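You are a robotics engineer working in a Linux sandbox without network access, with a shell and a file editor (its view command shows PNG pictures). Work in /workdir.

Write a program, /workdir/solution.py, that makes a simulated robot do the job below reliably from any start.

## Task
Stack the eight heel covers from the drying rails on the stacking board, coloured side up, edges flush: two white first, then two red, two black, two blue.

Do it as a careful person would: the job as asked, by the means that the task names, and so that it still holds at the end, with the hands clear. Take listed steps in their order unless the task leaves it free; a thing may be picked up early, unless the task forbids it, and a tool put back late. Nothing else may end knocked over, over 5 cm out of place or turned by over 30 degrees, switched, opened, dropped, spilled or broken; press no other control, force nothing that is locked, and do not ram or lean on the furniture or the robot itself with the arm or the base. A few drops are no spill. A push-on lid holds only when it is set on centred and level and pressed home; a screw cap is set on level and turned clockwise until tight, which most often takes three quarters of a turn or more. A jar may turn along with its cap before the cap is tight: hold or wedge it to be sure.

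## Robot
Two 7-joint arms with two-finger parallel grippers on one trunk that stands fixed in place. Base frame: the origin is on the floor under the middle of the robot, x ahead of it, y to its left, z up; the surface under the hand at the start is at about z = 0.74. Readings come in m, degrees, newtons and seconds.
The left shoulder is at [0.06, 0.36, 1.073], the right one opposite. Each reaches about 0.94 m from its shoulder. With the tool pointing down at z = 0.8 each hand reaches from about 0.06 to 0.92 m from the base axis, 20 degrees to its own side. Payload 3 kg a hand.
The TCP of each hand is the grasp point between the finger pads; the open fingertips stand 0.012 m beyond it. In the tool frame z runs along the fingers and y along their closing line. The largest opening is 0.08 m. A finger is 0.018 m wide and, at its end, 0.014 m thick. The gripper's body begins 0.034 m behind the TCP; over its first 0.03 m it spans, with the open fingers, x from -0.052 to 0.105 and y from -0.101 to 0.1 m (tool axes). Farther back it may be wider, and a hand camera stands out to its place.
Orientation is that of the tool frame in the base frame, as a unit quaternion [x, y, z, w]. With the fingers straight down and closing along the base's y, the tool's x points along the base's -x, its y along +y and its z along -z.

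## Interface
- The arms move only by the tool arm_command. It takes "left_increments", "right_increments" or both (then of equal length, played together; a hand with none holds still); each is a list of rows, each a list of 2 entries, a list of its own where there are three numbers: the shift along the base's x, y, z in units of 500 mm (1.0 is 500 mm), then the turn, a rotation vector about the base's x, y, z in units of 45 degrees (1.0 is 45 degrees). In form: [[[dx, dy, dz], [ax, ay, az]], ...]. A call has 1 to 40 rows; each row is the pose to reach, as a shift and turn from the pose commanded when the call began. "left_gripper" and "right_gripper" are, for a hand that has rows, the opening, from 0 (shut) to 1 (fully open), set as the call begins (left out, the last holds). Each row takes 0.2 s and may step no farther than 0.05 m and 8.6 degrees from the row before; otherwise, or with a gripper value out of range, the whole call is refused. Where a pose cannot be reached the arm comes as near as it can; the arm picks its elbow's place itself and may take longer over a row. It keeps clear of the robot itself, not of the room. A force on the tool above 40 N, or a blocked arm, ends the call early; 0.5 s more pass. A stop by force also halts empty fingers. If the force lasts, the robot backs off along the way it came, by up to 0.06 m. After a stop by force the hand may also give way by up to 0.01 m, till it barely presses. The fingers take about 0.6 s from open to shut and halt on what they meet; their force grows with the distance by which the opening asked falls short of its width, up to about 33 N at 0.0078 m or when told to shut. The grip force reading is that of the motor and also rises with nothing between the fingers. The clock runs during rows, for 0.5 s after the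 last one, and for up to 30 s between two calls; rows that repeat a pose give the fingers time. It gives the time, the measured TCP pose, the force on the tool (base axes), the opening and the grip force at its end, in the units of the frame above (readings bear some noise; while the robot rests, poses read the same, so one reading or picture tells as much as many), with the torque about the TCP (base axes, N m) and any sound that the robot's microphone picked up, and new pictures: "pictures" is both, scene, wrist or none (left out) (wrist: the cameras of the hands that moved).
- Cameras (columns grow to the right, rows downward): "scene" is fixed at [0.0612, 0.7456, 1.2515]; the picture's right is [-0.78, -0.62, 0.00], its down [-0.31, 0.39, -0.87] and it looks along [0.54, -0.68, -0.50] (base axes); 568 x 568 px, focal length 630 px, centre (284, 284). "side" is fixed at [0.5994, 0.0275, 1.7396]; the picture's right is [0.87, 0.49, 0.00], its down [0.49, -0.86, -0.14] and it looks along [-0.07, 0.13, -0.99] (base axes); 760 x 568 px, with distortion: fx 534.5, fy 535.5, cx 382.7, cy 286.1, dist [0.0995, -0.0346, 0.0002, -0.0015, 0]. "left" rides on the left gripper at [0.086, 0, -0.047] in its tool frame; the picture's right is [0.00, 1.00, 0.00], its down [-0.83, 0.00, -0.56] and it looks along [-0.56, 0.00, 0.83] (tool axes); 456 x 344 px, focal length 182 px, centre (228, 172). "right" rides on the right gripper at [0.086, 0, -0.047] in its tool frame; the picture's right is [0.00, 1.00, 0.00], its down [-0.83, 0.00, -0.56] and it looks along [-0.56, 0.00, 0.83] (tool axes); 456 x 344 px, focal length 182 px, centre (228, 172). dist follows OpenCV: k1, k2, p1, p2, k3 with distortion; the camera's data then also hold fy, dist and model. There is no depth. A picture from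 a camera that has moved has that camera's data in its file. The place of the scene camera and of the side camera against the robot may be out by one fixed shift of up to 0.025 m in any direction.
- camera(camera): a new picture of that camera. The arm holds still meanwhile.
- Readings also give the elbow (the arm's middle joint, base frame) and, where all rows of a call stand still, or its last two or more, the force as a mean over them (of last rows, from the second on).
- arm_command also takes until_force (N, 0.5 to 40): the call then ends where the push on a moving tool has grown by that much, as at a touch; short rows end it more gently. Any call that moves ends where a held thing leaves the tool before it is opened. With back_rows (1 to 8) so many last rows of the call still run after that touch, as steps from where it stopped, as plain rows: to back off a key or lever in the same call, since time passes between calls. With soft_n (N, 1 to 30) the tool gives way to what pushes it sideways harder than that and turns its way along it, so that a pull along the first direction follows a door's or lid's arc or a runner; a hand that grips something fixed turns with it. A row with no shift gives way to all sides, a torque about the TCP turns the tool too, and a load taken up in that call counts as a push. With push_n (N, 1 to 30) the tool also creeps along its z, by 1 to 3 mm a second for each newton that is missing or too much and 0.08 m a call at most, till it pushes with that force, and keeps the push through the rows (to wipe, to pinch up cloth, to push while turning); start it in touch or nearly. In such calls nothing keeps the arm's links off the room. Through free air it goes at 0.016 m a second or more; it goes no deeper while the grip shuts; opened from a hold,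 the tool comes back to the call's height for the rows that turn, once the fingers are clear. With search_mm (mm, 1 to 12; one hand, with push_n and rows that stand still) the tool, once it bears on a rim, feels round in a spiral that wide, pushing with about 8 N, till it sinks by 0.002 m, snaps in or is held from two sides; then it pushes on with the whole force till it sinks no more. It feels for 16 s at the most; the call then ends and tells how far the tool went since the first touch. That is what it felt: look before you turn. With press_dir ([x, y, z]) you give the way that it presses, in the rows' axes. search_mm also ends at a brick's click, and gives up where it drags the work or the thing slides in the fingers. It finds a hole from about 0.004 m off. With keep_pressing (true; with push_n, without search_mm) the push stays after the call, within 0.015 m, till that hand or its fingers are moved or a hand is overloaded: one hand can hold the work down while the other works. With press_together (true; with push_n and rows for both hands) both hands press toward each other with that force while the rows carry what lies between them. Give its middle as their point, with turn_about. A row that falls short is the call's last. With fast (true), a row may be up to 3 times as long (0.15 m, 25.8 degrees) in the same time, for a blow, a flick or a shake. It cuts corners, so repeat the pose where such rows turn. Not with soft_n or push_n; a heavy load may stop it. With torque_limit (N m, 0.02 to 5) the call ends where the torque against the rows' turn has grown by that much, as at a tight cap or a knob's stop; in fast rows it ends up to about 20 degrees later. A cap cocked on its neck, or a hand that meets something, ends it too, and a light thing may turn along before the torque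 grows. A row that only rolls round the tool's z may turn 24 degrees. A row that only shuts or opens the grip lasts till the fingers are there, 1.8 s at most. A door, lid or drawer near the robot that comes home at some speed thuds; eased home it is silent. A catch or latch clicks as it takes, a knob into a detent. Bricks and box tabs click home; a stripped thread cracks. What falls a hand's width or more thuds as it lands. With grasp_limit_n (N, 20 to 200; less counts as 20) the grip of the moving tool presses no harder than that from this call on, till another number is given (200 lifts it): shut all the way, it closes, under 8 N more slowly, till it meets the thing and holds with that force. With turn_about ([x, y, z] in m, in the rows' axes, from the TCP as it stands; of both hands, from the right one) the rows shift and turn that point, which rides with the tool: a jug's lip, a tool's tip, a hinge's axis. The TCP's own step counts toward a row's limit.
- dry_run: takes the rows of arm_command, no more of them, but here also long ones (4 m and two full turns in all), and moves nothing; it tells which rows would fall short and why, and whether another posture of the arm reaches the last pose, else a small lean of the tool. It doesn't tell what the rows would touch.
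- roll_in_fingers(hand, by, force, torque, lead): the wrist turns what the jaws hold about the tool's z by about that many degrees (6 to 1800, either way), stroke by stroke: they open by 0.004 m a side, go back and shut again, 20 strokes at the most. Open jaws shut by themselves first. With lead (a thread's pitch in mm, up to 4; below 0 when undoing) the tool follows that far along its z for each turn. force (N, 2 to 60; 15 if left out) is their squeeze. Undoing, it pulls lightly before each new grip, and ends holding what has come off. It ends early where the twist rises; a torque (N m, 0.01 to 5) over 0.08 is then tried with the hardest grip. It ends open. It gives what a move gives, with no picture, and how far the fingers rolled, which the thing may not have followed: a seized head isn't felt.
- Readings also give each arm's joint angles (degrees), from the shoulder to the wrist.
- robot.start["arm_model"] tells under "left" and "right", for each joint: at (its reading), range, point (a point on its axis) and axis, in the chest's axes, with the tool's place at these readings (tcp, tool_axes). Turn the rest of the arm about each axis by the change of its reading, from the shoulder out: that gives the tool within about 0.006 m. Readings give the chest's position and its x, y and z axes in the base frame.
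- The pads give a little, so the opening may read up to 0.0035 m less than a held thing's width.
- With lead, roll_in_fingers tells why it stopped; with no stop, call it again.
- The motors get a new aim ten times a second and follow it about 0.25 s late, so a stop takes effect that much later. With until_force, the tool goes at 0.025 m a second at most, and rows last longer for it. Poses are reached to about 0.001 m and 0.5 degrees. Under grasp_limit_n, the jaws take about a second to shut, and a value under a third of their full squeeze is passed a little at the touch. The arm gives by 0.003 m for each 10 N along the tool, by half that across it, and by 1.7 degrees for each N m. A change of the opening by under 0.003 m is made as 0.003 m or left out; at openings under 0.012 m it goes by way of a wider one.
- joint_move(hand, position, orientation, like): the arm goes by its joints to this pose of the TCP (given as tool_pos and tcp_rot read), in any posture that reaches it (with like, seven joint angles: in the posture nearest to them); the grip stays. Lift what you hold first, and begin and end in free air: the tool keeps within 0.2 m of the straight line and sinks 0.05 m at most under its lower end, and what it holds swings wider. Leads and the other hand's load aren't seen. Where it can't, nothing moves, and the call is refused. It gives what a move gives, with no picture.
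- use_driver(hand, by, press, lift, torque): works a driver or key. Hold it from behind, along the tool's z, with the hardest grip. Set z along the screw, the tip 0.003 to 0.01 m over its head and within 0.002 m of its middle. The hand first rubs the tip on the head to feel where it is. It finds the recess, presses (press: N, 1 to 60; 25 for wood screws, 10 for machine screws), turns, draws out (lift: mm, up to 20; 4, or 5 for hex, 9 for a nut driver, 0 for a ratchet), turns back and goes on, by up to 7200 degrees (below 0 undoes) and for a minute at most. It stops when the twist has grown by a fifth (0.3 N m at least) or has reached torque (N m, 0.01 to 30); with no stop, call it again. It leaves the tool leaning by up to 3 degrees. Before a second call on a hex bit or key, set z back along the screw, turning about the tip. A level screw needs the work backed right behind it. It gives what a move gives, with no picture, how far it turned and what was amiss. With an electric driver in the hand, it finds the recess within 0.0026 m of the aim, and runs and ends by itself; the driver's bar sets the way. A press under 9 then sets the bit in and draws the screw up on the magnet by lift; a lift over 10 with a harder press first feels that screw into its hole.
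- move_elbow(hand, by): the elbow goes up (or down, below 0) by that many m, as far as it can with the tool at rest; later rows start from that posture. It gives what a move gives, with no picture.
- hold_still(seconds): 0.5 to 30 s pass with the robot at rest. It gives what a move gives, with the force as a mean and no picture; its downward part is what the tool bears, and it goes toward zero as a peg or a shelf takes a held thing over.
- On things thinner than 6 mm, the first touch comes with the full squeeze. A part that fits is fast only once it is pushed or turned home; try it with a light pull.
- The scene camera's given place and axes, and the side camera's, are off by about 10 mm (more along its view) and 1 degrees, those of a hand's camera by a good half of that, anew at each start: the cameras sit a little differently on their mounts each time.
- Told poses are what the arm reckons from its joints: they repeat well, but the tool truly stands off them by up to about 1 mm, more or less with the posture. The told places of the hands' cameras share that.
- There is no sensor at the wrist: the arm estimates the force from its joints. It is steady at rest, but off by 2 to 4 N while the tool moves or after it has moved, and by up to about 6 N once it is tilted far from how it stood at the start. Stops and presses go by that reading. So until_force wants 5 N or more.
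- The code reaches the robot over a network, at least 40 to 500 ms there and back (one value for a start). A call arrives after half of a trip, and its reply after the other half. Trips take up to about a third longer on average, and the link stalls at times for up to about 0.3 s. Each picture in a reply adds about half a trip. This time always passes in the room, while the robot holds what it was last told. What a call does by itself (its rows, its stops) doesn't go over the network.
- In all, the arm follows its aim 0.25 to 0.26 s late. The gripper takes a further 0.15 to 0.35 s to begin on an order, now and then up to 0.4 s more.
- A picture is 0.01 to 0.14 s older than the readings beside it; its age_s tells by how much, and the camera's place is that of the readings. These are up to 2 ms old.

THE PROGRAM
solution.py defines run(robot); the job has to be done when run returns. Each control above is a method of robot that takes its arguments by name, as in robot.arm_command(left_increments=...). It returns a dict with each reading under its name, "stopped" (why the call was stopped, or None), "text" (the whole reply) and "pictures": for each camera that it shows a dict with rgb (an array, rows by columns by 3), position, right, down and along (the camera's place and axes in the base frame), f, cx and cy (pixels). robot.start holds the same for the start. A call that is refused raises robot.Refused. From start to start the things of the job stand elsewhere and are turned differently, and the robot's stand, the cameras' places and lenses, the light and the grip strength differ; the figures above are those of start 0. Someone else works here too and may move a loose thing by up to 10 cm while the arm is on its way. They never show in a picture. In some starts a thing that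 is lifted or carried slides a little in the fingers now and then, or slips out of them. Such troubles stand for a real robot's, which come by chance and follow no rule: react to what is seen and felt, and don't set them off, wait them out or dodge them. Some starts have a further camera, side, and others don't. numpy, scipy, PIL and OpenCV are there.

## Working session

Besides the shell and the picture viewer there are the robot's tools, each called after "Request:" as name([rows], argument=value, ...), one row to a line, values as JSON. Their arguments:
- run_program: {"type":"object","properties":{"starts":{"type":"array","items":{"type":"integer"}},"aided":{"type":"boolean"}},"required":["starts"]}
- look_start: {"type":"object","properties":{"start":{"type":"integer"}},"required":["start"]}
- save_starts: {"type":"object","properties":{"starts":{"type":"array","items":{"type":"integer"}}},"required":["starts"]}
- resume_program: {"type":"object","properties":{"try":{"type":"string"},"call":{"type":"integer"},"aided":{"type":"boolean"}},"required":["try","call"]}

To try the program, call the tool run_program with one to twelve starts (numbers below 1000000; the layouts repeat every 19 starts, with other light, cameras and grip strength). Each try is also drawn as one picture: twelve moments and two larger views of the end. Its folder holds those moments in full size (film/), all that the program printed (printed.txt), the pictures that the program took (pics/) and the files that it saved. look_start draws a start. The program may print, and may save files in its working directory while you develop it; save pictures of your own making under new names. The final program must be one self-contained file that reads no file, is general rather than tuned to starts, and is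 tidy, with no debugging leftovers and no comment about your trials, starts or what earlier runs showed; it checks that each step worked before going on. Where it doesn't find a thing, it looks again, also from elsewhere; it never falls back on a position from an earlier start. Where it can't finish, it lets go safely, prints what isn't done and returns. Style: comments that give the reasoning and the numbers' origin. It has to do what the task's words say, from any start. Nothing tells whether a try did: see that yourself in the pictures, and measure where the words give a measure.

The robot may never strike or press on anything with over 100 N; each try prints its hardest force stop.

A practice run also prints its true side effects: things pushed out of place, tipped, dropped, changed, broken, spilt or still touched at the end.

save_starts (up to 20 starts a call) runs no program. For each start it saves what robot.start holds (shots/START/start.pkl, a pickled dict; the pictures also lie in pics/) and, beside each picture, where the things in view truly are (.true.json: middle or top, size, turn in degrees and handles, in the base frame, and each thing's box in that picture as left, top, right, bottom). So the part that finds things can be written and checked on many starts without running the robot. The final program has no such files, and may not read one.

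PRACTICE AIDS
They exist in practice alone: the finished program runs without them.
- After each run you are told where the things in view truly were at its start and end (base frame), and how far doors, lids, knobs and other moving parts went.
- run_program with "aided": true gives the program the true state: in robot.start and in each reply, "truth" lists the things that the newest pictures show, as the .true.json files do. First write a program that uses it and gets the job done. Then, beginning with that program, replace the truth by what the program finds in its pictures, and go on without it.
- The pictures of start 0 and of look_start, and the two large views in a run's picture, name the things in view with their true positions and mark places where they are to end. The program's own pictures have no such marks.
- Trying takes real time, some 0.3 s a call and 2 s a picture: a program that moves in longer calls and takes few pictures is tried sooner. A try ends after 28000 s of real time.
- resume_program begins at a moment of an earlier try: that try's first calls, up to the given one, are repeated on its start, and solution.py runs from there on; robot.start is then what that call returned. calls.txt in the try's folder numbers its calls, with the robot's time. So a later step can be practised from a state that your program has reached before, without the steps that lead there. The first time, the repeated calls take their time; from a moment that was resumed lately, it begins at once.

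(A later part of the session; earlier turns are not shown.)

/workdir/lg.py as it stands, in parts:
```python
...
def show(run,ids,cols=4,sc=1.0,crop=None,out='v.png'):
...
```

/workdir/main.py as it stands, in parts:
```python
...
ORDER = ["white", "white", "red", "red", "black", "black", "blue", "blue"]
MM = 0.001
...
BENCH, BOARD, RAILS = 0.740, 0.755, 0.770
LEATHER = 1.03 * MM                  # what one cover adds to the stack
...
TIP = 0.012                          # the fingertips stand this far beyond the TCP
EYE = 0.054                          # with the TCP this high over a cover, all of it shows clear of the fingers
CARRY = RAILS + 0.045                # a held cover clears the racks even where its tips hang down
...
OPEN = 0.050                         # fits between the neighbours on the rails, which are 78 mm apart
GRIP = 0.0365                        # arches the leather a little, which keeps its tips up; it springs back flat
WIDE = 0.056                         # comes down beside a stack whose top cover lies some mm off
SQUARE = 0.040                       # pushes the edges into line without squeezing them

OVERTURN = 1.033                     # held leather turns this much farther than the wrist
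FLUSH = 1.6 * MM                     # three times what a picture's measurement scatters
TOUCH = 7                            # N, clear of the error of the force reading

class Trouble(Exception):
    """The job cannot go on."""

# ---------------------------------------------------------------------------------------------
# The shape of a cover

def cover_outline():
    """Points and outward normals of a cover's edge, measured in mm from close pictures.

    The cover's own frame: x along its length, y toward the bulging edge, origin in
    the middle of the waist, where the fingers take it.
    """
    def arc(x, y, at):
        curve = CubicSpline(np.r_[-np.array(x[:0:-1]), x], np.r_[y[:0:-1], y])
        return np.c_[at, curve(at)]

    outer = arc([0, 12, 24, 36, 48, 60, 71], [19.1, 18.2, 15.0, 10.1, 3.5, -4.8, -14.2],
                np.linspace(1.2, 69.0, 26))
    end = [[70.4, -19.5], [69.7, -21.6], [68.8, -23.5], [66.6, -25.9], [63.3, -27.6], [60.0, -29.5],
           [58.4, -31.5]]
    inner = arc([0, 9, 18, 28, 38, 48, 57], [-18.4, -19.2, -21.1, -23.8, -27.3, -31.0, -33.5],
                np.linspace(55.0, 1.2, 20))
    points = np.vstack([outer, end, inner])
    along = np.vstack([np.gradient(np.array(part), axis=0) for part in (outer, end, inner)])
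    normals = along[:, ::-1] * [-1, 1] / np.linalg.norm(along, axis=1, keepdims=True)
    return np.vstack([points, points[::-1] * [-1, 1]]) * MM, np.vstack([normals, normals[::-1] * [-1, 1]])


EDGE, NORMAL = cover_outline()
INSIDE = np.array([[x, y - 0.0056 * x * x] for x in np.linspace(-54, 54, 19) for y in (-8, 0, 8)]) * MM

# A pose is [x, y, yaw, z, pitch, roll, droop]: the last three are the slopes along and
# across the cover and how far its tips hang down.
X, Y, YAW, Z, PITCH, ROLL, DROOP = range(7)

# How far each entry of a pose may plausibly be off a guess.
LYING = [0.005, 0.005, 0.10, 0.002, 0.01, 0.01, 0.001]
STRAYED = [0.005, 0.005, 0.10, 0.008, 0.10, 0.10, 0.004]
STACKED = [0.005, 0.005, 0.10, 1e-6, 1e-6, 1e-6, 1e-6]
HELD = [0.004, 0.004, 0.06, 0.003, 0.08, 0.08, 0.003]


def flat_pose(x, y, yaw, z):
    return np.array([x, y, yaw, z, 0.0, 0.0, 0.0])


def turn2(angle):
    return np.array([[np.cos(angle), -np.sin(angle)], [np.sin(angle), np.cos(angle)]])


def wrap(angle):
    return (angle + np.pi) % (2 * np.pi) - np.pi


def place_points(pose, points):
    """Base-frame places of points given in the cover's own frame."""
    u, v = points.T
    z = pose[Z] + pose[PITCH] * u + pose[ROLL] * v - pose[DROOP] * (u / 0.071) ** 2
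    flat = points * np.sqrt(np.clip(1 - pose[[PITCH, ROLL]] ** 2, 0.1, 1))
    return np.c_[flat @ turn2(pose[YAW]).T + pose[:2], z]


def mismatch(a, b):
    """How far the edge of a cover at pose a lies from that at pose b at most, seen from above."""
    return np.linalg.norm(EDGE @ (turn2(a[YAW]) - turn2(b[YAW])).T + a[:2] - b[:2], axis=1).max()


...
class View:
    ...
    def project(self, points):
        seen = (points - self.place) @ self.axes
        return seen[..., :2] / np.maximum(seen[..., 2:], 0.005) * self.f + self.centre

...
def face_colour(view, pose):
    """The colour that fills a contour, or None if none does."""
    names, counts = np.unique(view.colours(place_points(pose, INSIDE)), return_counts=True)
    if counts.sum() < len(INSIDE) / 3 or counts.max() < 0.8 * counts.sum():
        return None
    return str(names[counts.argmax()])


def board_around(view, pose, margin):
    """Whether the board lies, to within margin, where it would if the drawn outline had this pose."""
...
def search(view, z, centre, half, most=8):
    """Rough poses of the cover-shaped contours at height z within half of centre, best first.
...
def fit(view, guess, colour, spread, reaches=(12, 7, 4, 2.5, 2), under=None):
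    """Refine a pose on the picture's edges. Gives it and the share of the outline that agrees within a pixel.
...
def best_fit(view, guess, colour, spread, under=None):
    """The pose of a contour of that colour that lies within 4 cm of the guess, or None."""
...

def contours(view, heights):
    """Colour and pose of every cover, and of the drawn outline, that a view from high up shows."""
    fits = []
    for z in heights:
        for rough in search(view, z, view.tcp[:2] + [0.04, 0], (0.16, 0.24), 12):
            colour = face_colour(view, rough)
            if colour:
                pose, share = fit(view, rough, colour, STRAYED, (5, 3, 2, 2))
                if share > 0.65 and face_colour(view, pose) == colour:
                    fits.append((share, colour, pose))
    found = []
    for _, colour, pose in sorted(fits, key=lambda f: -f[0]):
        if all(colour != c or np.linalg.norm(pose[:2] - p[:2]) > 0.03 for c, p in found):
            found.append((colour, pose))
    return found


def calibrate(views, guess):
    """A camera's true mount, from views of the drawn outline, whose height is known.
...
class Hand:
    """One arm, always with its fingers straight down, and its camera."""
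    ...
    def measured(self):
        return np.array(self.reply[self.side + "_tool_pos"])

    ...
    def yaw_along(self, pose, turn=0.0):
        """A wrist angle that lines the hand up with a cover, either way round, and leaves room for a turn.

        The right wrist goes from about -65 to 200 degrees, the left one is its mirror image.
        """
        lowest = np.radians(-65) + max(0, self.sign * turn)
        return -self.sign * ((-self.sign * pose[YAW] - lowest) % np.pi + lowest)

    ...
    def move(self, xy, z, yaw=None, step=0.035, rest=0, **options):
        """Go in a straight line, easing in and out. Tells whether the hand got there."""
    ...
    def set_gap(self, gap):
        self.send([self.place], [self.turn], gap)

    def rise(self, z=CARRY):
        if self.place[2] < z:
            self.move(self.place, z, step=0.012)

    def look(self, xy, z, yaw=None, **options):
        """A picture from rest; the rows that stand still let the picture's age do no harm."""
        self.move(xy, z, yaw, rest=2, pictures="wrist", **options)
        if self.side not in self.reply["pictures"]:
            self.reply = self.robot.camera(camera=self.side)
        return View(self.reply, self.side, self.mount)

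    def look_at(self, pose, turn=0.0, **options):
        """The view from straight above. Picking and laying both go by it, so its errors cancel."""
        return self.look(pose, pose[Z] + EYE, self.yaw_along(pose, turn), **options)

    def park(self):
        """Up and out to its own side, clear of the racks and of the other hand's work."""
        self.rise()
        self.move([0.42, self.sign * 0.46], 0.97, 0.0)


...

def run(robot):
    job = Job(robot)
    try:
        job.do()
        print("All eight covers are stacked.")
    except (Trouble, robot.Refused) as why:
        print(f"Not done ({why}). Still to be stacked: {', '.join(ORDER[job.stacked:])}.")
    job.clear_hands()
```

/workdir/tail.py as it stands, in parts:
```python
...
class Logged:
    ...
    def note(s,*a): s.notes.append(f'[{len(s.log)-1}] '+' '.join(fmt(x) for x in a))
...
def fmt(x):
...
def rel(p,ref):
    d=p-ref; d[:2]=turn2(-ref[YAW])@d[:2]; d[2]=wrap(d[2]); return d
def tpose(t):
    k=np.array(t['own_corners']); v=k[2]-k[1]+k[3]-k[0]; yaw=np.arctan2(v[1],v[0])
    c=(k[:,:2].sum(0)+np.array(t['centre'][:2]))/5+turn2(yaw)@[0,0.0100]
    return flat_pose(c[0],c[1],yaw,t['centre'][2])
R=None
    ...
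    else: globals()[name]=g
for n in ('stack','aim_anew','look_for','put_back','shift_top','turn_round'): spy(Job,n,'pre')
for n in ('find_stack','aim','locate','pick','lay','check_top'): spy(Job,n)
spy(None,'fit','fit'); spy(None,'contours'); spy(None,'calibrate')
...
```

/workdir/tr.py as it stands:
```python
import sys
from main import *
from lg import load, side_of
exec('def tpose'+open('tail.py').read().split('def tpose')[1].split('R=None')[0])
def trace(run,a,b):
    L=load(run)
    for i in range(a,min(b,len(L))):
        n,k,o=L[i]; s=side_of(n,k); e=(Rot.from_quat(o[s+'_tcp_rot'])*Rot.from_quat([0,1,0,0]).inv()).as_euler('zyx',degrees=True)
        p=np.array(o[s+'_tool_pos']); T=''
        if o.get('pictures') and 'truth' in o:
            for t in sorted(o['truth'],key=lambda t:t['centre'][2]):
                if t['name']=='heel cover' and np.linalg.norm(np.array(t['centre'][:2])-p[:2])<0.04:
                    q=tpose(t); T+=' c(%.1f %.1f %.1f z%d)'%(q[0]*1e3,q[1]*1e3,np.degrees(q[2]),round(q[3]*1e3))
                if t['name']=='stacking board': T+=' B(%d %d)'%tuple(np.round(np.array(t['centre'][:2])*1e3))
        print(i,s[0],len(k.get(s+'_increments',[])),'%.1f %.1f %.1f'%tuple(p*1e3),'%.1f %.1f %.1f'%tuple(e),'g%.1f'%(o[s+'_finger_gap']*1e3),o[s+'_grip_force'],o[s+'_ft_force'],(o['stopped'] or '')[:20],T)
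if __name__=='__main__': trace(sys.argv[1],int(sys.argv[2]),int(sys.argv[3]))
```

```bash
cd /workdir && python - <<'E'
s=open('main.py').read()
a=s.index('# ---------------------------------------------------------------------------------------------\n# The job')
b=s.index('def run(robot):')
job='''# ---------------------------------------------------------------------------------------------
# The job

@dataclass(eq=False)
class Cover:
    colour: str
    pose: np.ndarray   # where it was last seen
    rest: np.ndarray   # where it can be put down: the last place where it lay across the rails


def across_rails(pose):
    return abs(pose[Z] - RAILS - LEATHER) < 0.004 and abs(np.sin(pose[YAW])) < 0.35


class Job:
    def __init__(self, robot):
        self.right, self.left = Hand(robot, "right"), Hand(robot, "left")
        self.active = None   # the one hand that is over the work
        self.loose = []      # the covers found that are not yet on the stack
        self.stacked = 0
        self.held = None
        self.grip_yaw = 0.0  # the wrist's angle when the held cover was picked

    def do(self):
        self.right.park()
        self.left.park()
        for hand in (self.left, self.right):
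            self.get_ready(hand)
            self.survey(hand, self.rack_views(hand)[:1], on_rails=True)
        while self.stacked < len(ORDER):
            for hand in (self.right, self.left):
                self.survey(hand, self.rack_views(hand))
            if ORDER[self.stacked] in self.missing() and ORDER[self.stacked] not in [c.colour for c in self.loose]:
                raise Trouble(f"no {ORDER[self.stacked]} cover is to be found")
            # Of two covers of a colour, the one that spares a change of hands goes first.
            self.stack(min((c for c in self.loose if c.colour == ORDER[self.stacked]),
                           key=lambda c: self.hand_for(c) is not self.active))

    def use(self, hand):
        if self.active not in (None, hand):
            self.active.park()
        self.active = hand

    def hand_for(self, cover):
        return self.left if cover.rest[Y] > self.left.target[Y] else self.right

    def missing(self):
        """The colours of the covers that are neither on the stack nor known to lie elsewhere."""
        wanted = ORDER[self.stacked:]
        for cover in self.loose:
            wanted.remove(cover.colour)
        return wanted

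    def layer(self, hand, count):
        """The pose of the top face of a stack of so many covers."""
        return flat_pose(*hand.target[:3], hand.target[Z] + count * LEATHER)

    @property
    def top_colour(self):
        return ORDER[self.stacked - 1] if self.stacked else "wood"

    # Finding the board and the covers

    def find_stack(self, hand):
        """Colour and rough pose of the stack or the bare outline: the contour with the board around it."""
        self.use(hand)
        hand.rise()
        known = [(h.target[:2], 0.92) for h in (hand, self.left) if h.target is not None][:1]
        for xy, z in known + [([x, y], 0.98) for y in (0.03, -0.10, 0.16) for x in (0.47, 0.57, 0.38)]:
            view = hand.look(xy, z, 0.0, gap=OPEN)
            for colour, pose in contours(view, [BOARD + self.stacked * LEATHER], STRAYED):
                if board_around(view, pose, 0.008):
                    return colour, pose
        raise Trouble("the stacking board is not to be seen")

    def get_ready(self, hand):
        """Feel the board's height, calibrate the hand's camera on the outline and take its pose."""
        for _ in range(3):
            pose = flat_pose(*self.find_stack(hand)[1][:3], BOARD)
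            first = hand.look(pose, 0.90, 0.0)
            rough = search(first, BOARD, pose[:2], (0.03, 0.03), 1)
            if not rough:
                continue
            pose = rough[0]
            pose[Z] = hand.feel_height(pose, BOARD)
            if abs(pose[Z] - BOARD) > 0.003:
                continue
            # Shifts and turns to both sides tell the camera's place from its tilt.
            views = [hand.look(pose[:2] + shift, BOARD + height, np.radians(yaw), gap=0.08)
                     for shift, height, yaw in (([0.01, 0.04], 0.055, 0), ([-0.02, 0.01], 0.065, 55),
                                                ([-0.02, -0.01], 0.065, -55), ([0.01, -0.04], 0.055, 0))]
            result = calibrate([first] + views, pose)
            if result:
                hand.mount, hand.target = result
                if self.aim(hand, "wood", hand.target):
                    return
        raise Trouble(f"the {hand.side} camera could not be calibrated")

    def aim(self, hand, colour, rough):
        """Take the stack's exact pose as this hand's target. Tells whether it was seen."""
        for _ in range(3):
            guess = flat_pose(*rough[:3], hand.target[Z] + self.stacked * LEATHER)
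            rough = best_fit(hand.look_at(guess, gap=OPEN), guess, colour, STACKED)
            if rough is None:
                return False
            if mismatch(rough, guess) < 0.005:
                hand.target[:3] = rough[:3]
                return True
        return False

    def aim_anew(self, hand):
        """Find the stack again after it has been moved."""
        for _ in range(3):
            if self.aim(hand, *self.find_stack(hand)):
                return
        raise Trouble("the stack is not to be made out")

    def rack_views(self, hand):
        """Where to look from for this hand's covers. A rack reaches to about 0.4 m beside the board."""
        x, y = hand.target[:2]
        return [[min(x + dx, 0.62), y + hand.sign * dy] for dy in (0.27, 0.10, 0.38) for dx in (-0.03, -0.14, 0.05)]

    def survey(self, hand, places, on_rails=False):
        """Look from high up, from one place after the other, for as long as covers are missing."""
        def is_new(cover):
            known = [c.pose for c in self.loose if c.colour == cover.colour] + [hand.target]
            return cover.colour in self.missing() and all(mismatch(cover.pose, p) > NEAR for p in known)

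        heights, spread = ([RAILS + LEATHER], LYING) if on_rails else ([RAILS + LEATHER, BOARD, BENCH], STRAYED)
        for xy in places:
            if not self.missing():
                return
            self.use(hand)
            hand.rise()
            for colour, pose in contours(hand.look(xy, 0.98, 0.0, gap=OPEN), heights, spread):
                cover = Cover(colour, pose, pose)
                # From so high up a shadow may pass for a cover, so what lies in an odd place gets a close look.
                if is_new(cover) and (on_rails or self.locate(hand, cover) and is_new(cover)):
                    self.loose.append(cover)

    def look_for(self, hand, cover):
        """Find a cover that is not where it was last seen."""
        others = [c for c in self.loose if c is not cover]
        self.loose = list(others)
        self.survey(hand, sorted(self.rack_views(hand), key=lambda xy: np.linalg.norm(xy - cover.pose[:2])))
        found = [c for c in self.loose if c not in others and c.colour == cover.colour]
        if found:
            cover.pose = found[0].pose
            self.loose.remove(found[0])
        else:
            cover.pose = self.layer(hand, self.stacked + 1)
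        self.loose.append(cover)

    def locate(self, hand, cover):
        """Bring the hand over a cover and take its exact pose. Tells whether it was there."""
        hand.rise()
        for _ in range(3):
            guess = cover.pose.copy()
            if across_rails(guess):
                guess[Z:] = hand.target[Z] + RAILS - BOARD + LEATHER, 0, 0, 1.5 * MM  # the tips droop a little
            view = hand.look_at(guess, gap=OPEN)
            pose = best_fit(view, guess, cover.colour, LYING if across_rails(guess) else STRAYED)
            if pose is None:
                return False
            cover.pose = pose
            if mismatch(pose, guess) < 0.009:
                if across_rails(pose):
                    cover.rest = pose
                return True
        return False

    # Handling one cover

    def stack(self, cover):
        """Get one cover onto the stack. After any mishap it is looked for and taken up afresh."""
        hand = self.hand_for(cover)
        self.use(hand)
        for _ in range(14):
            if mismatch(cover.pose, hand.target) < NEAR:
                if self.make_flush(hand, cover):
                    self.loose.remove(cover)
                    self.stacked += 1
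                    return
            elif not self.locate(hand, cover):
                self.look_for(hand, cover)
            elif abs(self.turn_needed(hand, cover)) > np.pi / 2:
                self.turn_round(hand, cover)
            elif self.pick(hand, cover, self.turn_needed(hand, cover)):
                self.lay(hand, cover)
        raise Trouble(f"a {cover.colour} cover could not be stacked")

    def turn_needed(self, hand, cover):
        return wrap(hand.target[YAW] - cover.pose[YAW])

    def pick(self, hand, cover, turn):
        """Take a cover by the edges of its waist and lift it. Tells whether it is held."""
        pose = cover.pose
        # Between the rails the fingertips go 3.5 mm below its face; elsewhere they meet what it lies on.
        if not hand.move(pose, pose[Z] + TIP - 3.5 * MM, hand.yaw_along(pose, turn), step=0.012, rest=2,
                         until_force=TOUCH):
            if hand.measured[2] - TIP > pose[Z] + 0.002:
                return False
            hand.move(pose, hand.measured[2] + 0.3 * MM)
        hand.set_gap(GRIP)
        self.held, self.grip_yaw = cover, hand.yaw
        if not self.still_held(hand, hand.look(pose, CARRY, step=0.012)):
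            self.put_back(hand)
        return self.held is not None

    def still_held(self, hand, view):
        """Whether the cover is in the fingers and has slid by no more than squaring the stack puts right.

        Neither the opening nor the grip force tells whether such soft leather is held.
        """
        cover = self.held
        yaw = cover.pose[YAW] + (hand.yaw - self.grip_yaw) * OVERTURN
        guess = flat_pose(*view.tcp[:2], yaw, view.tcp[2] - TIP)  # arched, its edges are level with the fingertips
        pose, share = fit(view, guess, cover.colour, HELD, (14, 8, 4, 2.5))
        # The fingers and the picture's rim hide two fifths of the edge.
        return share > 0.36 and face_colour(view, pose) == cover.colour and mismatch(pose, guess) < 0.007

    def put_back(self, hand, turn=0.0):
        """Lay the held cover on its place on the rails, turned by so much from how it was picked."""
        cover = self.held
        hand.rise()
        hand.move(cover.rest, CARRY, self.grip_yaw + turn / OVERTURN)
        hand.move(cover.rest, cover.rest[Z] + TIP + (-3.5 * MM if across_rails(cover.rest) else CLEAR),
                  step=0.012, rest=1)
        hand.set_gap(OPEN)
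        self.held = None
        cover.pose = flat_pose(*cover.rest[:2], wrap(cover.pose[YAW] + turn), cover.rest[Z])

    def turn_round(self, hand, cover):
        """Hang a cover on the rails the other way round, to be picked afresh.

        Turned by more than a quarter turn, the leather twists in the fingers and could not be laid exactly.
        """
        if across_rails(cover.pose):
            turn = -hand.sign * np.pi
        else:
            turn = wrap(2 * (cover.rest[YAW] - cover.pose[YAW])) / 2
        if self.pick(hand, cover, turn):
            self.put_back(hand, turn)

    def lay(self, hand, cover):
        """Carry the held cover to the stack and lay it on top. If anything is amiss, it is put back."""
        top = self.layer(hand, self.stacked)
        yaw = self.grip_yaw + self.turn_needed(hand, cover) / OVERTURN
        # From beside the stack, where the held cover does not hide it, see that it has not been moved.
        # That side is the one away from the wall, unless both are much the same.
        beside = turn2(top[YAW]) @ [0, 0.07]
        beside *= -np.sign(beside[0]) if abs(beside[0]) > 0.015 else hand.sign * np.sign(beside[1])
        view = hand.look(top[:2] + beside, CARRY, yaw)
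        pose, share = fit(view, top, self.top_colour, STACKED, (7, 4, 2.5, 2))
        if share < 0.5 or mismatch(pose, top) > 0.004:
            self.put_back(hand)
            self.aim_anew(hand)
        elif self.still_held(hand, hand.look(top, CARRY)) and self.lower(hand, top):
            hand.set_gap(WIDE)
            self.held = None
            cover.pose = self.layer(hand, self.stacked + 1)
            self.square(hand, WIDE)
        else:
            self.put_back(hand)

    def lower(self, hand, top):
        return hand.move(top, top[Z] + TIP + CLEAR, step=0.012, rest=2)

    def square(self, hand, gap):
        """Push the long edges of the stack into line at both shoulders. The fingers begin open by gap."""
        target, z = hand.target, hand.target[Z] + TIP + CLEAR
        for station in (0, -0.045, 0, 0.045):
            across = EDGE[np.abs(EDGE[:, 0] - station) < FINGER / 2 + 0.001, 1]
            middle = place_points(target, np.array([[station, (across.min() + across.max()) / 2]]))[0]
            hand.move(middle, z, hand.yaw + wrap(2 * (target[YAW] - hand.yaw)) / 2, step=0.015, rest=int(station != 0))
            if station:
                hand.set_gap(np.ptp(across) + 2 * PLAY)
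                hand.set_gap(gap)

    def push_ends(self, hand, off):
        """With the shut fingers, push in what sticks out at the stack's ends by up to off."""
        target, tip = hand.target, EDGE[EDGE[:, 0].argmax()]
        for sign in (-1, 1):
            start, end = (place_points(target, np.array([[sign * (tip[0] + FINGER / 2 + d), tip[1]]]))[0]
                          for d in (off + 0.004, PLAY))
            hand.move(start, RAILS + TIP + 0.01, gap=0.0)
            hand.move(start, target[Z] + TIP + CLEAR, step=0.012)
            hand.move(end, target[Z] + TIP + CLEAR, step=0.003, rest=1)
            hand.move(start, target[Z] + TIP + CLEAR)
            hand.rise(RAILS + TIP + 0.01)

    def make_flush(self, hand, cover):
        """See that the cover lies on the stack and flush with it, and push it into line if not."""
        wanted = self.layer(hand, self.stacked + 1)
        under = wanted if cover.colour == self.top_colour else None
        for tries_left in range(3, -1, -1):
            hand.rise(RAILS + TIP + 0.01)
            view = hand.look_at(wanted)
            if not board_around(view, wanted, 0.004):
                self.aim_anew(hand)
                self.look_for(hand, cover)
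                return False
            cover.pose = best_fit(view, wanted, cover.colour, STACKED, under)
            if cover.pose is None:
                raise Trouble(f"a {cover.colour} cover is lost")
            off = mismatch(cover.pose, wanted)
            if off < FLUSH or off > NEAR or not tries_left:
                return off < 2 * FLUSH
            self.push_ends(hand, off)
            gap = min(WIDE + 2 * off, 0.08)
            hand.move(wanted, hand.place[2], gap=gap, rest=2)
            self.square(hand, gap)

    def clear_hands(self):
        if self.held:
            self.put_back(self.active)
        if self.active:
            self.active.park()


'''
s=s[:a]+job+s[b:]
s=s.replace('''SQUARE = 0.040                       # pushes the edges into line without squeezing them
''','''PLAY = 0.8 * MM                      # a finger that pushes an edge into line stops this short, so as not to squeeze
''')
s=s.replace('''EYE = 0.054  ''','''FINGER = 0.018                       # a finger's width
CLEAR = 1.4 * MM                     # the arm misses a height by up to 1 mm, and a fingertip drags what it bears on
EYE = 0.054  ''')
s=s.replace('''TOUCH = 7 ''','''NEAR = 0.015                         # a cover this close to its place on the stack is pushed there, not picked again
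TOUCH = 7 ''')
s=s.replace('''def contours(view, heights):''','''def contours(view, heights, spread):''').replace("fit(view, rough, colour, STRAYED, (5, 3, 2, 2))","fit(view, rough, colour, spread, (5, 3, 2, 2))")
s=s.replace('''        if all(colour != c or np.linalg.norm(pose[:2] - p[:2]) > 0.03 for c, p in found):
            found.append((colour, pose))
''','''        # From so high up, one contour also fits tolerably at other heights along the line of sight.
        middle = view.project(pose[[X, Y, Z]])
        if all(colour != c or np.linalg.norm(view.project(p[[X, Y, Z]]) - middle) > 12 for c, p in found):
            found.append((colour, pose))
''')
s=s.replace('''    def look(self, xy, z, yaw=None, **options):''','''    def feel_height(self, pose, about):
        """The height of the surface under the fingertips, by touch."""
        self.move(pose, about + TIP + 0.008, self.yaw_along(pose))
        self.move(pose, about + TIP - 0.006, step=0.003, until_force=TOUCH)
        height = self.measured[2] - TIP
        self.rise()
        return height

    def look(self, xy, z, yaw=None, **options):''')
open('main.py','w').write(s)
t=open('tail.py').read()
t=t.replace("'put_back','shift_top','turn_round'","'put_back','push_ends','turn_round'").replace("'pick','lay','check_top'","'pick','still_held','make_flush'")
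open('tail.py','w').write(t)
E
cat > x1.py <<'E'
# experiment: injected laying errors, truth after each stage, height by touch
def layers(job,hand,tag):
    o=R.camera(camera=hand.side)
    T=[t for t in o.get('truth',[]) if t['name']=='heel cover' and np.linalg.norm(np.array(t['centre'][:2])-hand.target[:2])<0.04]
    T.sort(key=lambda t:t['centre'][2]+np.mean(np.array(t['own_corners'])[:,2]))
    R.note('  TRUE',tag,' '.join(fmt(rel(tpose(t),hand.target)[:3]) for t in T[-3:]),[t['centre'][:2] for t in o.get('truth',[]) if t['name']=='stacking board'].__repr__())
ERR=[(0,0,0),(5,0,0),(0,0,0),(0,0,4),(0,4,0),(-6,2,-3),(0,0,0),(3,0,-2)]
def lower(self,hand,top):
    e=ERR[self.stacked]; R.note('  inject',str(e))
    return hand.move(top[:2]+turn2(top[YAW])@np.array(e[:2])*MM,top[Z]+TIP+CLEAR,hand.yaw+np.radians(e[2]),step=0.012,rest=2)
Job.lower=lower
_sq=Job.square
def square(self,hand,gap):
    layers(self,hand,'before'); _sq(self,hand,gap); layers(self,hand,'squared')
Job.square=square
_mf=Job.make_flush
def mf(self,hand,cover):
    ok=_mf(self,hand,cover)
    if ok:
        hand.set_gap(0.0); z=hand.feel_height(hand.target,hand.target[Z]+(self.stacked+1)*LEATHER)
        R.note('  HEIGHT',self.stacked+1,float((z-hand.target[Z])*1e3)); layers(self,hand,'touched')
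    return ok
Job.make_flush=mf
E
cat main.py tail.py x1.py > solution.py; python -m pyflakes main.py 2>&1 | head
```

```text
python3.13: No module named pyflakes
```

Request:
run_program(starts=[22], aided=true)

```text
start 22: the program ran to its end; ended at 778 s after 197 calls; force stops 0; side effects: none; picture: runs/010_start22/film.png
truly, at the start (base frame, m): heel cover middle [0.595, 0.295, 0.77], its own corners [[0.564, 0.317, 0.771], [0.538, 0.272, 0.77], [0.652, 0.272, 0.77], [0.626, 0.317, 0.771]], 100% lying open; heel cover middle [0.595, -0.157, 0.77], its own corners [[0.564, -0.135, 0.771], [0.538, -0.18, 0.77], [0.652, -0.18, 0.77], [0.626, -0.135, 0.771]], 100% lying open; heel cover middle [0.595, 0.373, 0.77], its own corners [[0.564, 0.395, 0.771], [0.538, 0.35, 0.77], [0.652, 0.35, 0.77], [0.626, 0.395, 0.771]], 100% lying open; heel cover middle [0.595, -0.313, 0.77], its own corners [[0.564, -0.291, 0.771], [0.538, -0.336, 0.77], [0.652, -0.336, 0.77], [0.626, -0.291, 0.771]], 100% lying open; heel cover middle [0.595, 0.139, 0.77], its own corners [[0.564, 0.161, 0.771], [0.538, 0.116, 0.77], [0.652, 0.116, 0.77], [0.626, 0.161, 0.771]], 100% lying open; heel cover middle [0.595, -0.235, 0.77], its own corners [[0.564, -0.213, 0.771], [0.538, -0.258, 0.77], [0.652, -0.258, 0.77], [0.626, -0.213, 0.771]], 100% lying open; heel cover middle [0.595, 0.217, 0.77], its own corners [[0.564, 0.239, 0.771], [0.538, 0.194, 0.77], [0.652, 0.194, 0.77], [0.626, 0.239, 0.771]], 100% lying open; heel cover middle [0.595, -0.391, 0.77], its own corners [[0.564, -0.369, 0.771], [0.538, -0.414, 0.77], [0.652, -0.414, 0.77], [0.626, -0.369, 0.771]], 100% lying open; stacking board middle [0.652, 0.006, 0.747], turned -60.0 degrees
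truly, at the end (base frame, m): heel cover middle [0.666, -0.001, 0.757], its own corners [[0.627, -0.005, 0.757], [0.638, -0.056, 0.757], [0.723, 0.019, 0.756], [0.674, 0.036, 0.757]], 100% lying open; heel cover middle [0.658, -0.004, 0.756], its own corners [[0.62, -0.008, 0.756], [0.63, -0.06, 0.756], [0.715, 0.016, 0.756], [0.666, 0.033, 0.756]], 100% lying open; heel cover middle [0.595, 0.373, 0.77], its own corners [[0.564, 0.395, 0.771], [0.538, 0.35, 0.77], [0.652, 0.35, 0.77], [0.626, 0.395, 0.771]], 100% lying open; heel cover middle [0.595, -0.313, 0.77], its own corners [[0.564, -0.291, 0.771], [0.538, -0.336, 0.77], [0.652, -0.336, 0.77], [0.626, -0.291, 0.771]], 100% lying open; heel cover middle [0.595, 0.139, 0.77], its own corners [[0.564, 0.161, 0.771], [0.538, 0.116, 0.77], [0.652, 0.116, 0.77], [0.626, 0.161, 0.771]], 100% lying open; heel cover middle [0.595, -0.235, 0.77], its own corners [[0.564, -0.213, 0.771], [0.538, -0.258, 0.77], [0.652, -0.258, 0.77], [0.626, -0.213, 0.771]], 100% lying open; heel cover middle [0.595, 0.217, 0.77], its own corners [[0.564, 0.239, 0.771], [0.538, 0.194, 0.77], [0.652, 0.194, 0.77], [0.626, 0.239, 0.771]], 100% lying open; heel cover middle [0.595, -0.391, 0.77], its own corners [[0.564, -0.369, 0.771], [0.538, -0.414, 0.77], [0.652, -0.414, 0.77], [0.626, -0.369, 0.771]], 100% lying open; stacking board middle [0.652, 0.006, 0.747], turned -60.0 degrees; silver trim plate middle [0.415, 0.74, 0.744], turned -112.0 degrees; white block heel middle [0.349, 0.81, 0.762], turned -98.0 degrees; white block heel middle [0.264, 0.81, 0.762], turned -65.0 degrees
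Not done (a white cover could not be stacked). Still to be stacked: white, red, red, black, black, blue, blue.
```

```bash
cd /workdir && sed -n '14,75p' runs/010_start22/notes.txt | cut -c1-170; python tr.py 010_start22 74 100 | cut -c1-80
```

```text
[27] contours -> [[white (596.1 -147.4 -0.3 771.0 0.3 0.1 0.8)] [blue (595.1 -382.0 -0.2 770.5 0.1 0.1 1.4)] [red (595.5 -303.6 -0.3 770.5 -0.1 0.1 0.9)] [black (595.7 -2
[27] > stack white(596.1 -147.4 -0.3 771.0 0.3 0.1 0.8)
[28]    fit tried white (-1.0 0.1 0.2 0.2 0.3 -0.3 0.1) 1.00 mm 1.1
[28] locate -> True
[31]    fit still_held white (-0.6 -0.1 -0.4 0.4 -0.8 -5.2 1.9) 0.53 mm 0.9
[31] still_held -> True
[31] pick -> True
[32]    fit lay wood (-0.4 -0.1 -0.1 0.0 0.0 -0.0 -0.0) 0.80 mm 0.5
[33]    fit still_held white (-1.0 0.9 -0.9 1.1 -0.2 -4.7 1.0) 0.53 mm 2.3
[33] still_held -> True
[33]   inject (0, 0, 0)
[36]   TRUE before (-0.1 -1.6 -0.8) [[0.652, 0.006]]
[45]   TRUE squared (-0.1 -1.4 -0.2) [[0.652, 0.006]]
[47]    fit tried white (-0.4 -0.7 -0.4 0.0 0.0 -0.0 -0.0) 1.00 mm 1.3
[47] make_flush -> True
[50] STOP stopped in row 7 (right hand): the force on the tool changed by as much as was asked; the commanded 
[51]   HEIGHT 1 1.60
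[52]   TRUE touched (0.1 -0.9 0.4) [[0.652, 0.006]]
[52] > stack white(595.0 305.1 -0.1 770.6 -0.0 0.1 0.4)
[54]    fit tried white (-0.1 -0.6 0.0 0.0 0.1 -0.2 0.0) 0.98 mm 0.6
[54] locate -> True
[57]    fit still_held white (-0.0 0.3 -0.0 0.7 -0.6 -5.5 2.3) 0.51 mm 0.3
[57] still_held -> True
[57] pick -> True
[58]    fit lay white (-0.2 -1.0 -0.3 -0.0 -0.0 -0.0 -0.0) 0.90 mm 1.5
[59]    fit still_held white (-0.3 0.6 -0.8 1.7 0.4 -3.9 1.2) 0.48 mm 1.7
[59] still_held -> True
[59]   inject (5, 0, 0)
[62]   TRUE before (-0.1 -1.5 0.1) (4.4 -0.8 -0.8) [[0.652, 0.006]]
[71]   TRUE squared (-2.3 -9.6 11.5) (6.1 -10.8 11.0) [[0.652, 0.006]]
[73]    fit tried white (3.7 -2.5 -2.2 0.0 -0.0 -0.0 0.0) 0.35 mm 6.1
[73]    fit tried white (0.6 -1.3 2.2 -0.0 0.0 0.0 0.0) 0.94 mm 4.2
[73]    fit tried white (-0.9 -1.2 0.7 0.0 -0.0 0.0 0.0) 0.38 mm 2.2
[73]    fit tried white (-18.2 -3.9 17.0 -0.0 -0.0 0.0 0.0) 0.85 mm 26.2
[73]    fit tried white (-5.3 0.3 1.5 -0.0 -0.0 -0.0 0.0) 0.30 mm 5.9
[73] make_flush -> False
[75]    fit tried white (-8.1 1.7 -1.6 6.7 -2.4 -11.9 0.2) 0.84 mm 9.5
[75]    fit tried white (-4.4 -0.2 -2.4 6.7 -2.4 -11.9 0.2) 0.84 mm 6.3
[75]    fit tried white (-0.4 -0.6 -5.2 9.2 -0.2 5.3 -1.0) 0.62 mm 7.2
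[75]    fit tried white (-14.5 -3.0 4.3 8.0 -5.8 -15.4 -10.5) 0.65 mm 16.3
[75]    fit tried white (-9.5 -0.6 4.9 1.7 -3.3 -6.2 -1.9) 0.22 mm 11.1
[76]    fit tried white (-0.7 0.0 0.2 0.1 0.5 -0.8 0.5) 0.85 mm 0.8
[76]    fit tried white (0.7 0.1 -2.3 0.2 -1.9 -12.6 0.6) 0.85 mm 2.9
[76]    fit tried white (5.6 -0.9 -5.4 3.4 -0.2 1.5 0.4) 0.64 mm 8.4
[76]    fit tried white (-11.6 -0.4 5.3 2.4 -4.5 -16.5 -9.6) 0.72 mm 13.4
[76]    fit tried white (-4.4 -0.9 2.0 5.7 -6.2 -8.2 -3.4) 0.25 mm 5.3
[76] locate -> True
[79]    fit still_held white (0.0 0.0 0.0 0.0 0.0 0.0 0.0) 0.00 mm 0.0
[79] still_held -> False
[79] > put_back left
[83] pick -> False
[86]    fit tried white (-3.0 4.2 6.5 3.8 -7.3 -2.8 -5.7) 0.22 mm 12.4
[86]    fit tried white (1.0 -3.2 3.3 -2.4 -5.0 24.3 -1.0) 0.34 mm 7.5
[86]    fit tried white (-1.4 0.5 -0.2 -1.7 -3.4 14.7 -3.3) 0.25 mm 1.6
[86]    fit tried white (0.0 0.0 0.0 0.0 0.0 0.0 0.0) 0.00 mm 0.0
[86]    fit tried white (7.8 -0.2 -0.1 1.9 -7.4 9.2 -4.5) 0.28 mm 7.8
[86] locate -> False
[86] > look_for left white(594.8 304.6 39.8 771.3 0.0 0.0 0.0)
[87] contours -> [[blue (594.9 227.1 -0.2 771.0 -0.4 -0.1 0.9)] [red (595.1 383.1 0.1 771.6 -0.5 -0.3 0.9)] [black (594.4 147.2 0.7 766.7 1.3 -1.7 0.8)]]
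[88] contours -> [[blue (594.7 226.9 -0.2 770.8 -0.4 -0.5 1.0)] [red (595.1 382.8 0.1 771.5 -0.6 -0.2 0.9)] [black (594.0 146.7 1.2 766.2 2.1 -1.9 1.2)] [black (611.1 142
[89] contours -> [[blue (594.7 226.3 -0.1 770.9 -0.2 -0.7 1.9)] [red (595.7 382.9 -0.1 769.7 0.4 -0.4 1.5)] [black (597.8 144.7 1.0 762.7 1.4 -3.4 1.1)]]
[90] contours -> [[blue (594.6 226.3 -0.5 770.3 -0.5 -0.0 1.0)] [red (594.6 383.0 -0.0 770.6 0.2 -1.4 1.8)]]
74 l 1 648.1 12.2 814.7 30.1 -0.0 -0.1 g56.3 0.0 [0.1, -0.1, -0.3]  
75 l 5 658.5 6.1 810.6 40.9 0.1 -0.0 g50.4 0.1 [-0.4, 1.4, -1.4]   B(652 6) c(65
76 l 3 652.2 2.1 817.3 39.4 0.1 -0.0 g50.4 0.1 [-0.6, 0.7, -1.2]   B(652 6) c(65
77 l 8 651.0 2.0 772.5 39.4 0.1 -0.0 g50.4 0.0 [0.8, 0.8, 0.6]  
78 l 1 651.1 2.0 772.3 39.8 0.1 -0.0 g36.3 0.2 [1.1, 0.5, 0.5]  
79 l 8 651.5 1.8 815.0 39.8 0.1 -0.0 g36.3 0.1 [1.4, 0.5, -1.4]   B(652 6) c(651
80 l 14 594.9 305.0 814.1 39.8 0.1 -0.1 g36.3 0.1 [1.0, -1.1, -0.1]  
81 l 6 595.1 304.4 782.4 39.8 0.1 -0.0 g36.3 0.8 [-2.8, -0.4, 9.0]  
82 l 2 595.1 304.4 782.4 39.8 0.0 -0.0 g36.3 0.6 [-1.7, -0.1, 12.2]  
83 l 1 595.1 304.4 782.5 39.8 0.1 -0.0 g50.2 0.1 [0.9, -0.9, 0.8]  
84 l 5 594.3 304.9 809.3 39.8 0.1 -0.0 g50.4 0.0 [0.6, 0.0, -1.3]  
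85 l 1 595.6 303.9 814.9 39.8 0.1 -0.0 g50.4 0.0 [0.3, -0.1, -1.2]  
86 l 3 594.1 304.6 825.4 39.8 -0.4 -0.1 g50.4 0.0 [0.1, 0.0, -1.2]   B(652 6)
87 l 10 618.5 282.1 980.4 -0.0 -0.3 -0.2 g50.4 0.0 [1.0, 0.8, -1.2]   B(652 6)
88 l 3 619.3 282.2 980.2 -0.0 -0.3 -0.2 g50.4 0.1 [0.9, 0.9, -0.7]   B(652 6)
89 l 8 507.9 282.3 979.6 -0.0 -0.1 -0.2 g50.4 0.0 [0.3, 0.5, -0.1]   B(652 6)
90 l 9 618.2 392.3 980.3 -0.0 -0.1 -0.2 g50.4 0.1 [0.0, -0.6, -0.9]   B(652 6) c
91 l 3 619.9 392.2 980.3 -0.0 -0.1 -0.2 g50.4 0.0 [0.1, -0.6, -1.6]   B(652 6) c
92 l 8 507.7 392.0 979.8 -0.0 -0.1 -0.2 g50.4 0.1 [0.3, 0.0, -1.0]   B(652 6)
93 l 16 618.5 111.9 979.8 -0.0 -0.1 -0.2 g50.4 0.1 [1.0, -0.3, 0.1]   B(652 6) c
94 l 12 652.1 -4.6 803.0 45.5 0.0 0.1 g50.4 0.0 [1.2, 0.3, -0.3]   B(652 6) c(65
95 l 4 650.5 0.0 818.0 40.1 -0.4 0.2 g50.4 0.2 [0.3, 0.0, -0.7]   B(652 6) c(651
96 l 3 650.6 1.1 818.2 39.6 -0.4 0.2 g50.4 0.1 [0.4, -0.4, -0.6]   B(652 6) c(65
97 l 8 650.6 1.2 772.7 39.6 -0.4 0.2 g50.4 0.1 [0.1, -0.5, 0.2]  
98 l 1 650.6 1.2 772.7 39.6 -0.4 0.2 g36.3 0.0 [0.4, -0.7, 0.4]  
99 l 8 650.9 1.1 815.2 39.6 -0.4 0.2 g36.3 0.0 [1.8, 0.4, -0.8]   B(652 6) c(651
```

```bash
cd /workdir && python tr.py 010_start22 60 74 | cut -c1-80; python -c "
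from lg import *
show('010_start22',[62,71,73,76],cols=4,sc=0.85)"
```

```text
60 l 8 652.7 14.9 768.9 29.1 -0.0 -0.1 g36.1 0.3 [-0.1, 1.3, -0.7]  
61 l 1 652.7 14.9 769.0 29.1 -0.0 -0.1 g56.1 0.1 [-0.3, 1.3, -0.6]  Traceback (most recent call last):
  File "/workdir/tr.py", line 16, in <module>
    if __name__=='__main__': trace(sys.argv[1],int(sys.argv[2]),int(sys.argv[3]))
                             ~~~~~^^^^^^^^^^^^^^^^^^^^^^^^^^^^^^^^^^^^^^^^^^^^^^^
  File "/workdir/tr.py", line 8, in trace
    n,k,o=L[i]; s=side_of(n,k); e=(Rot.from_quat(o[s+'_tcp_rot'])*Rot.from_quat([0,1,0,0]).inv()).as_euler('zyx',degrees=True)
                                                 ~^^^^^^^^^^^^^^
KeyError: 'left_tcp_rot'
```

View /workdir/v.png

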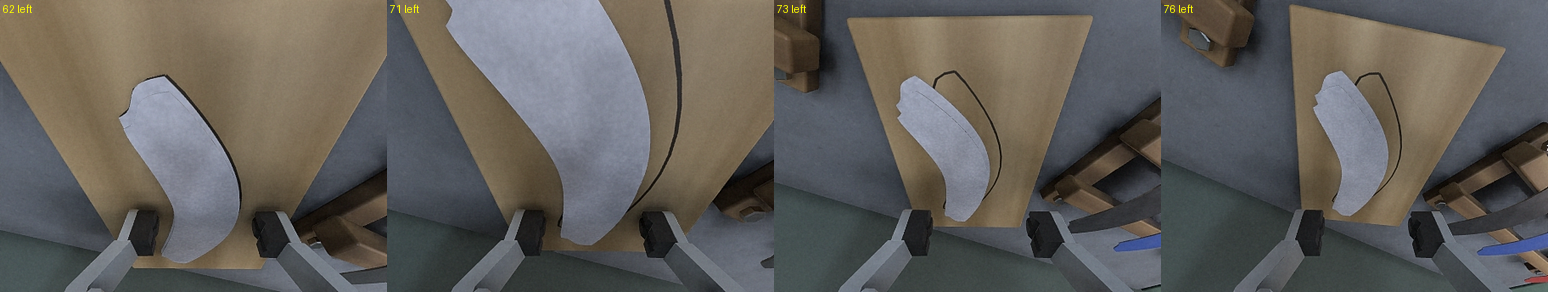

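```bash
cd /workdir && sed -i 's/n,k,o=L\[i\]; s=side_of(n,k); e=/n,k,o=L[i]; s=side_of(n,k)\n        if n=="camera": continue\n        e=/' tr.py && python tr.py 010_start22 60 74 | cut -c1-80; python tr.py 010_start22 34 46 | cut -c1-80
```

```text
60 l 8 652.7 14.9 768.9 29.1 -0.0 -0.1 g36.1 0.3 [-0.1, 1.3, -0.7]  
61 l 1 652.7 14.9 769.0 29.1 -0.0 -0.1 g56.1 0.1 [-0.3, 1.3, -0.6]  
63 l 1 647.8 12.0 768.1 30.1 -0.0 -0.1 g56.1 0.0 [0.6, 1.5, -1.2]  
64 l 6 615.3 -20.1 768.1 30.1 -0.0 -0.1 g56.1 0.1 [0.3, 1.9, -0.8]  
65 l 1 614.3 -20.2 767.8 30.1 -0.0 -0.1 g44.0 0.2 [0.6, 1.9, -0.7]  
66 l 1 614.3 -20.2 767.8 30.1 -0.0 -0.1 g56.1 0.0 [0.7, 1.9, -0.8]  
67 l 5 647.7 11.9 768.1 30.1 0.1 -0.1 g56.1 0.1 [-0.1, 0.0, 0.3]  
68 l 6 692.6 25.3 767.8 30.1 0.1 -0.0 g56.1 0.0 [1.7, 0.1, -0.8]  
69 l 1 692.6 25.1 768.0 30.1 -0.0 -0.1 g43.3 0.0 [1.7, 0.0, -0.8]  
70 l 1 692.6 25.1 768.0 30.1 -0.0 -0.1 g56.3 0.0 [1.7, 0.0, -0.9]  
72 l 4 692.9 25.2 791.7 30.1 -0.0 -0.1 g56.3 0.1 [1.0, 0.5, -1.3]  
73 l 5 648.1 12.0 810.5 30.1 -0.0 -0.1 g56.3 0.1 [-0.3, 0.2, -0.4]   B(652 6) c(
34 r 9 648.9 11.8 768.4 29.3 0.0 -0.0 g36.1 0.4 [-0.5, 0.3, 1.8]  
35 r 1 648.9 11.9 768.4 29.3 0.0 -0.0 g56.1 0.0 [-0.6, 0.4, 1.7]  
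37 r 1 648.9 11.9 768.5 30.4 0.0 -0.0 g56.1 0.0 [0.0, 0.4, 1.7]  
38 r 6 615.8 -21.0 767.9 30.3 0.0 -0.0 g56.1 0.1 [2.1, 0.5, 0.0]  
39 r 1 615.8 -20.8 767.8 30.3 0.0 -0.0 g44.0 0.1 [2.2, 0.6, 0.1]  
40 r 1 615.8 -20.8 767.8 30.3 0.0 -0.0 g56.1 0.1 [2.0, 0.6, 0.0]  
41 r 5 648.4 11.8 768.6 30.3 0.1 -0.0 g56.1 0.0 [1.4, -1.4, 1.8]  
42 r 6 693.4 25.0 768.5 30.3 0.0 -0.0 g56.1 0.0 [1.6, -0.1, 1.6]  
43 r 1 693.4 24.9 768.5 30.3 0.0 -0.0 g44.0 0.1 [1.5, -0.1, 1.6]  
44 r 1 693.4 24.9 768.5 30.3 0.0 -0.0 g56.1 0.0 [1.6, -0.1, 1.6]  
```

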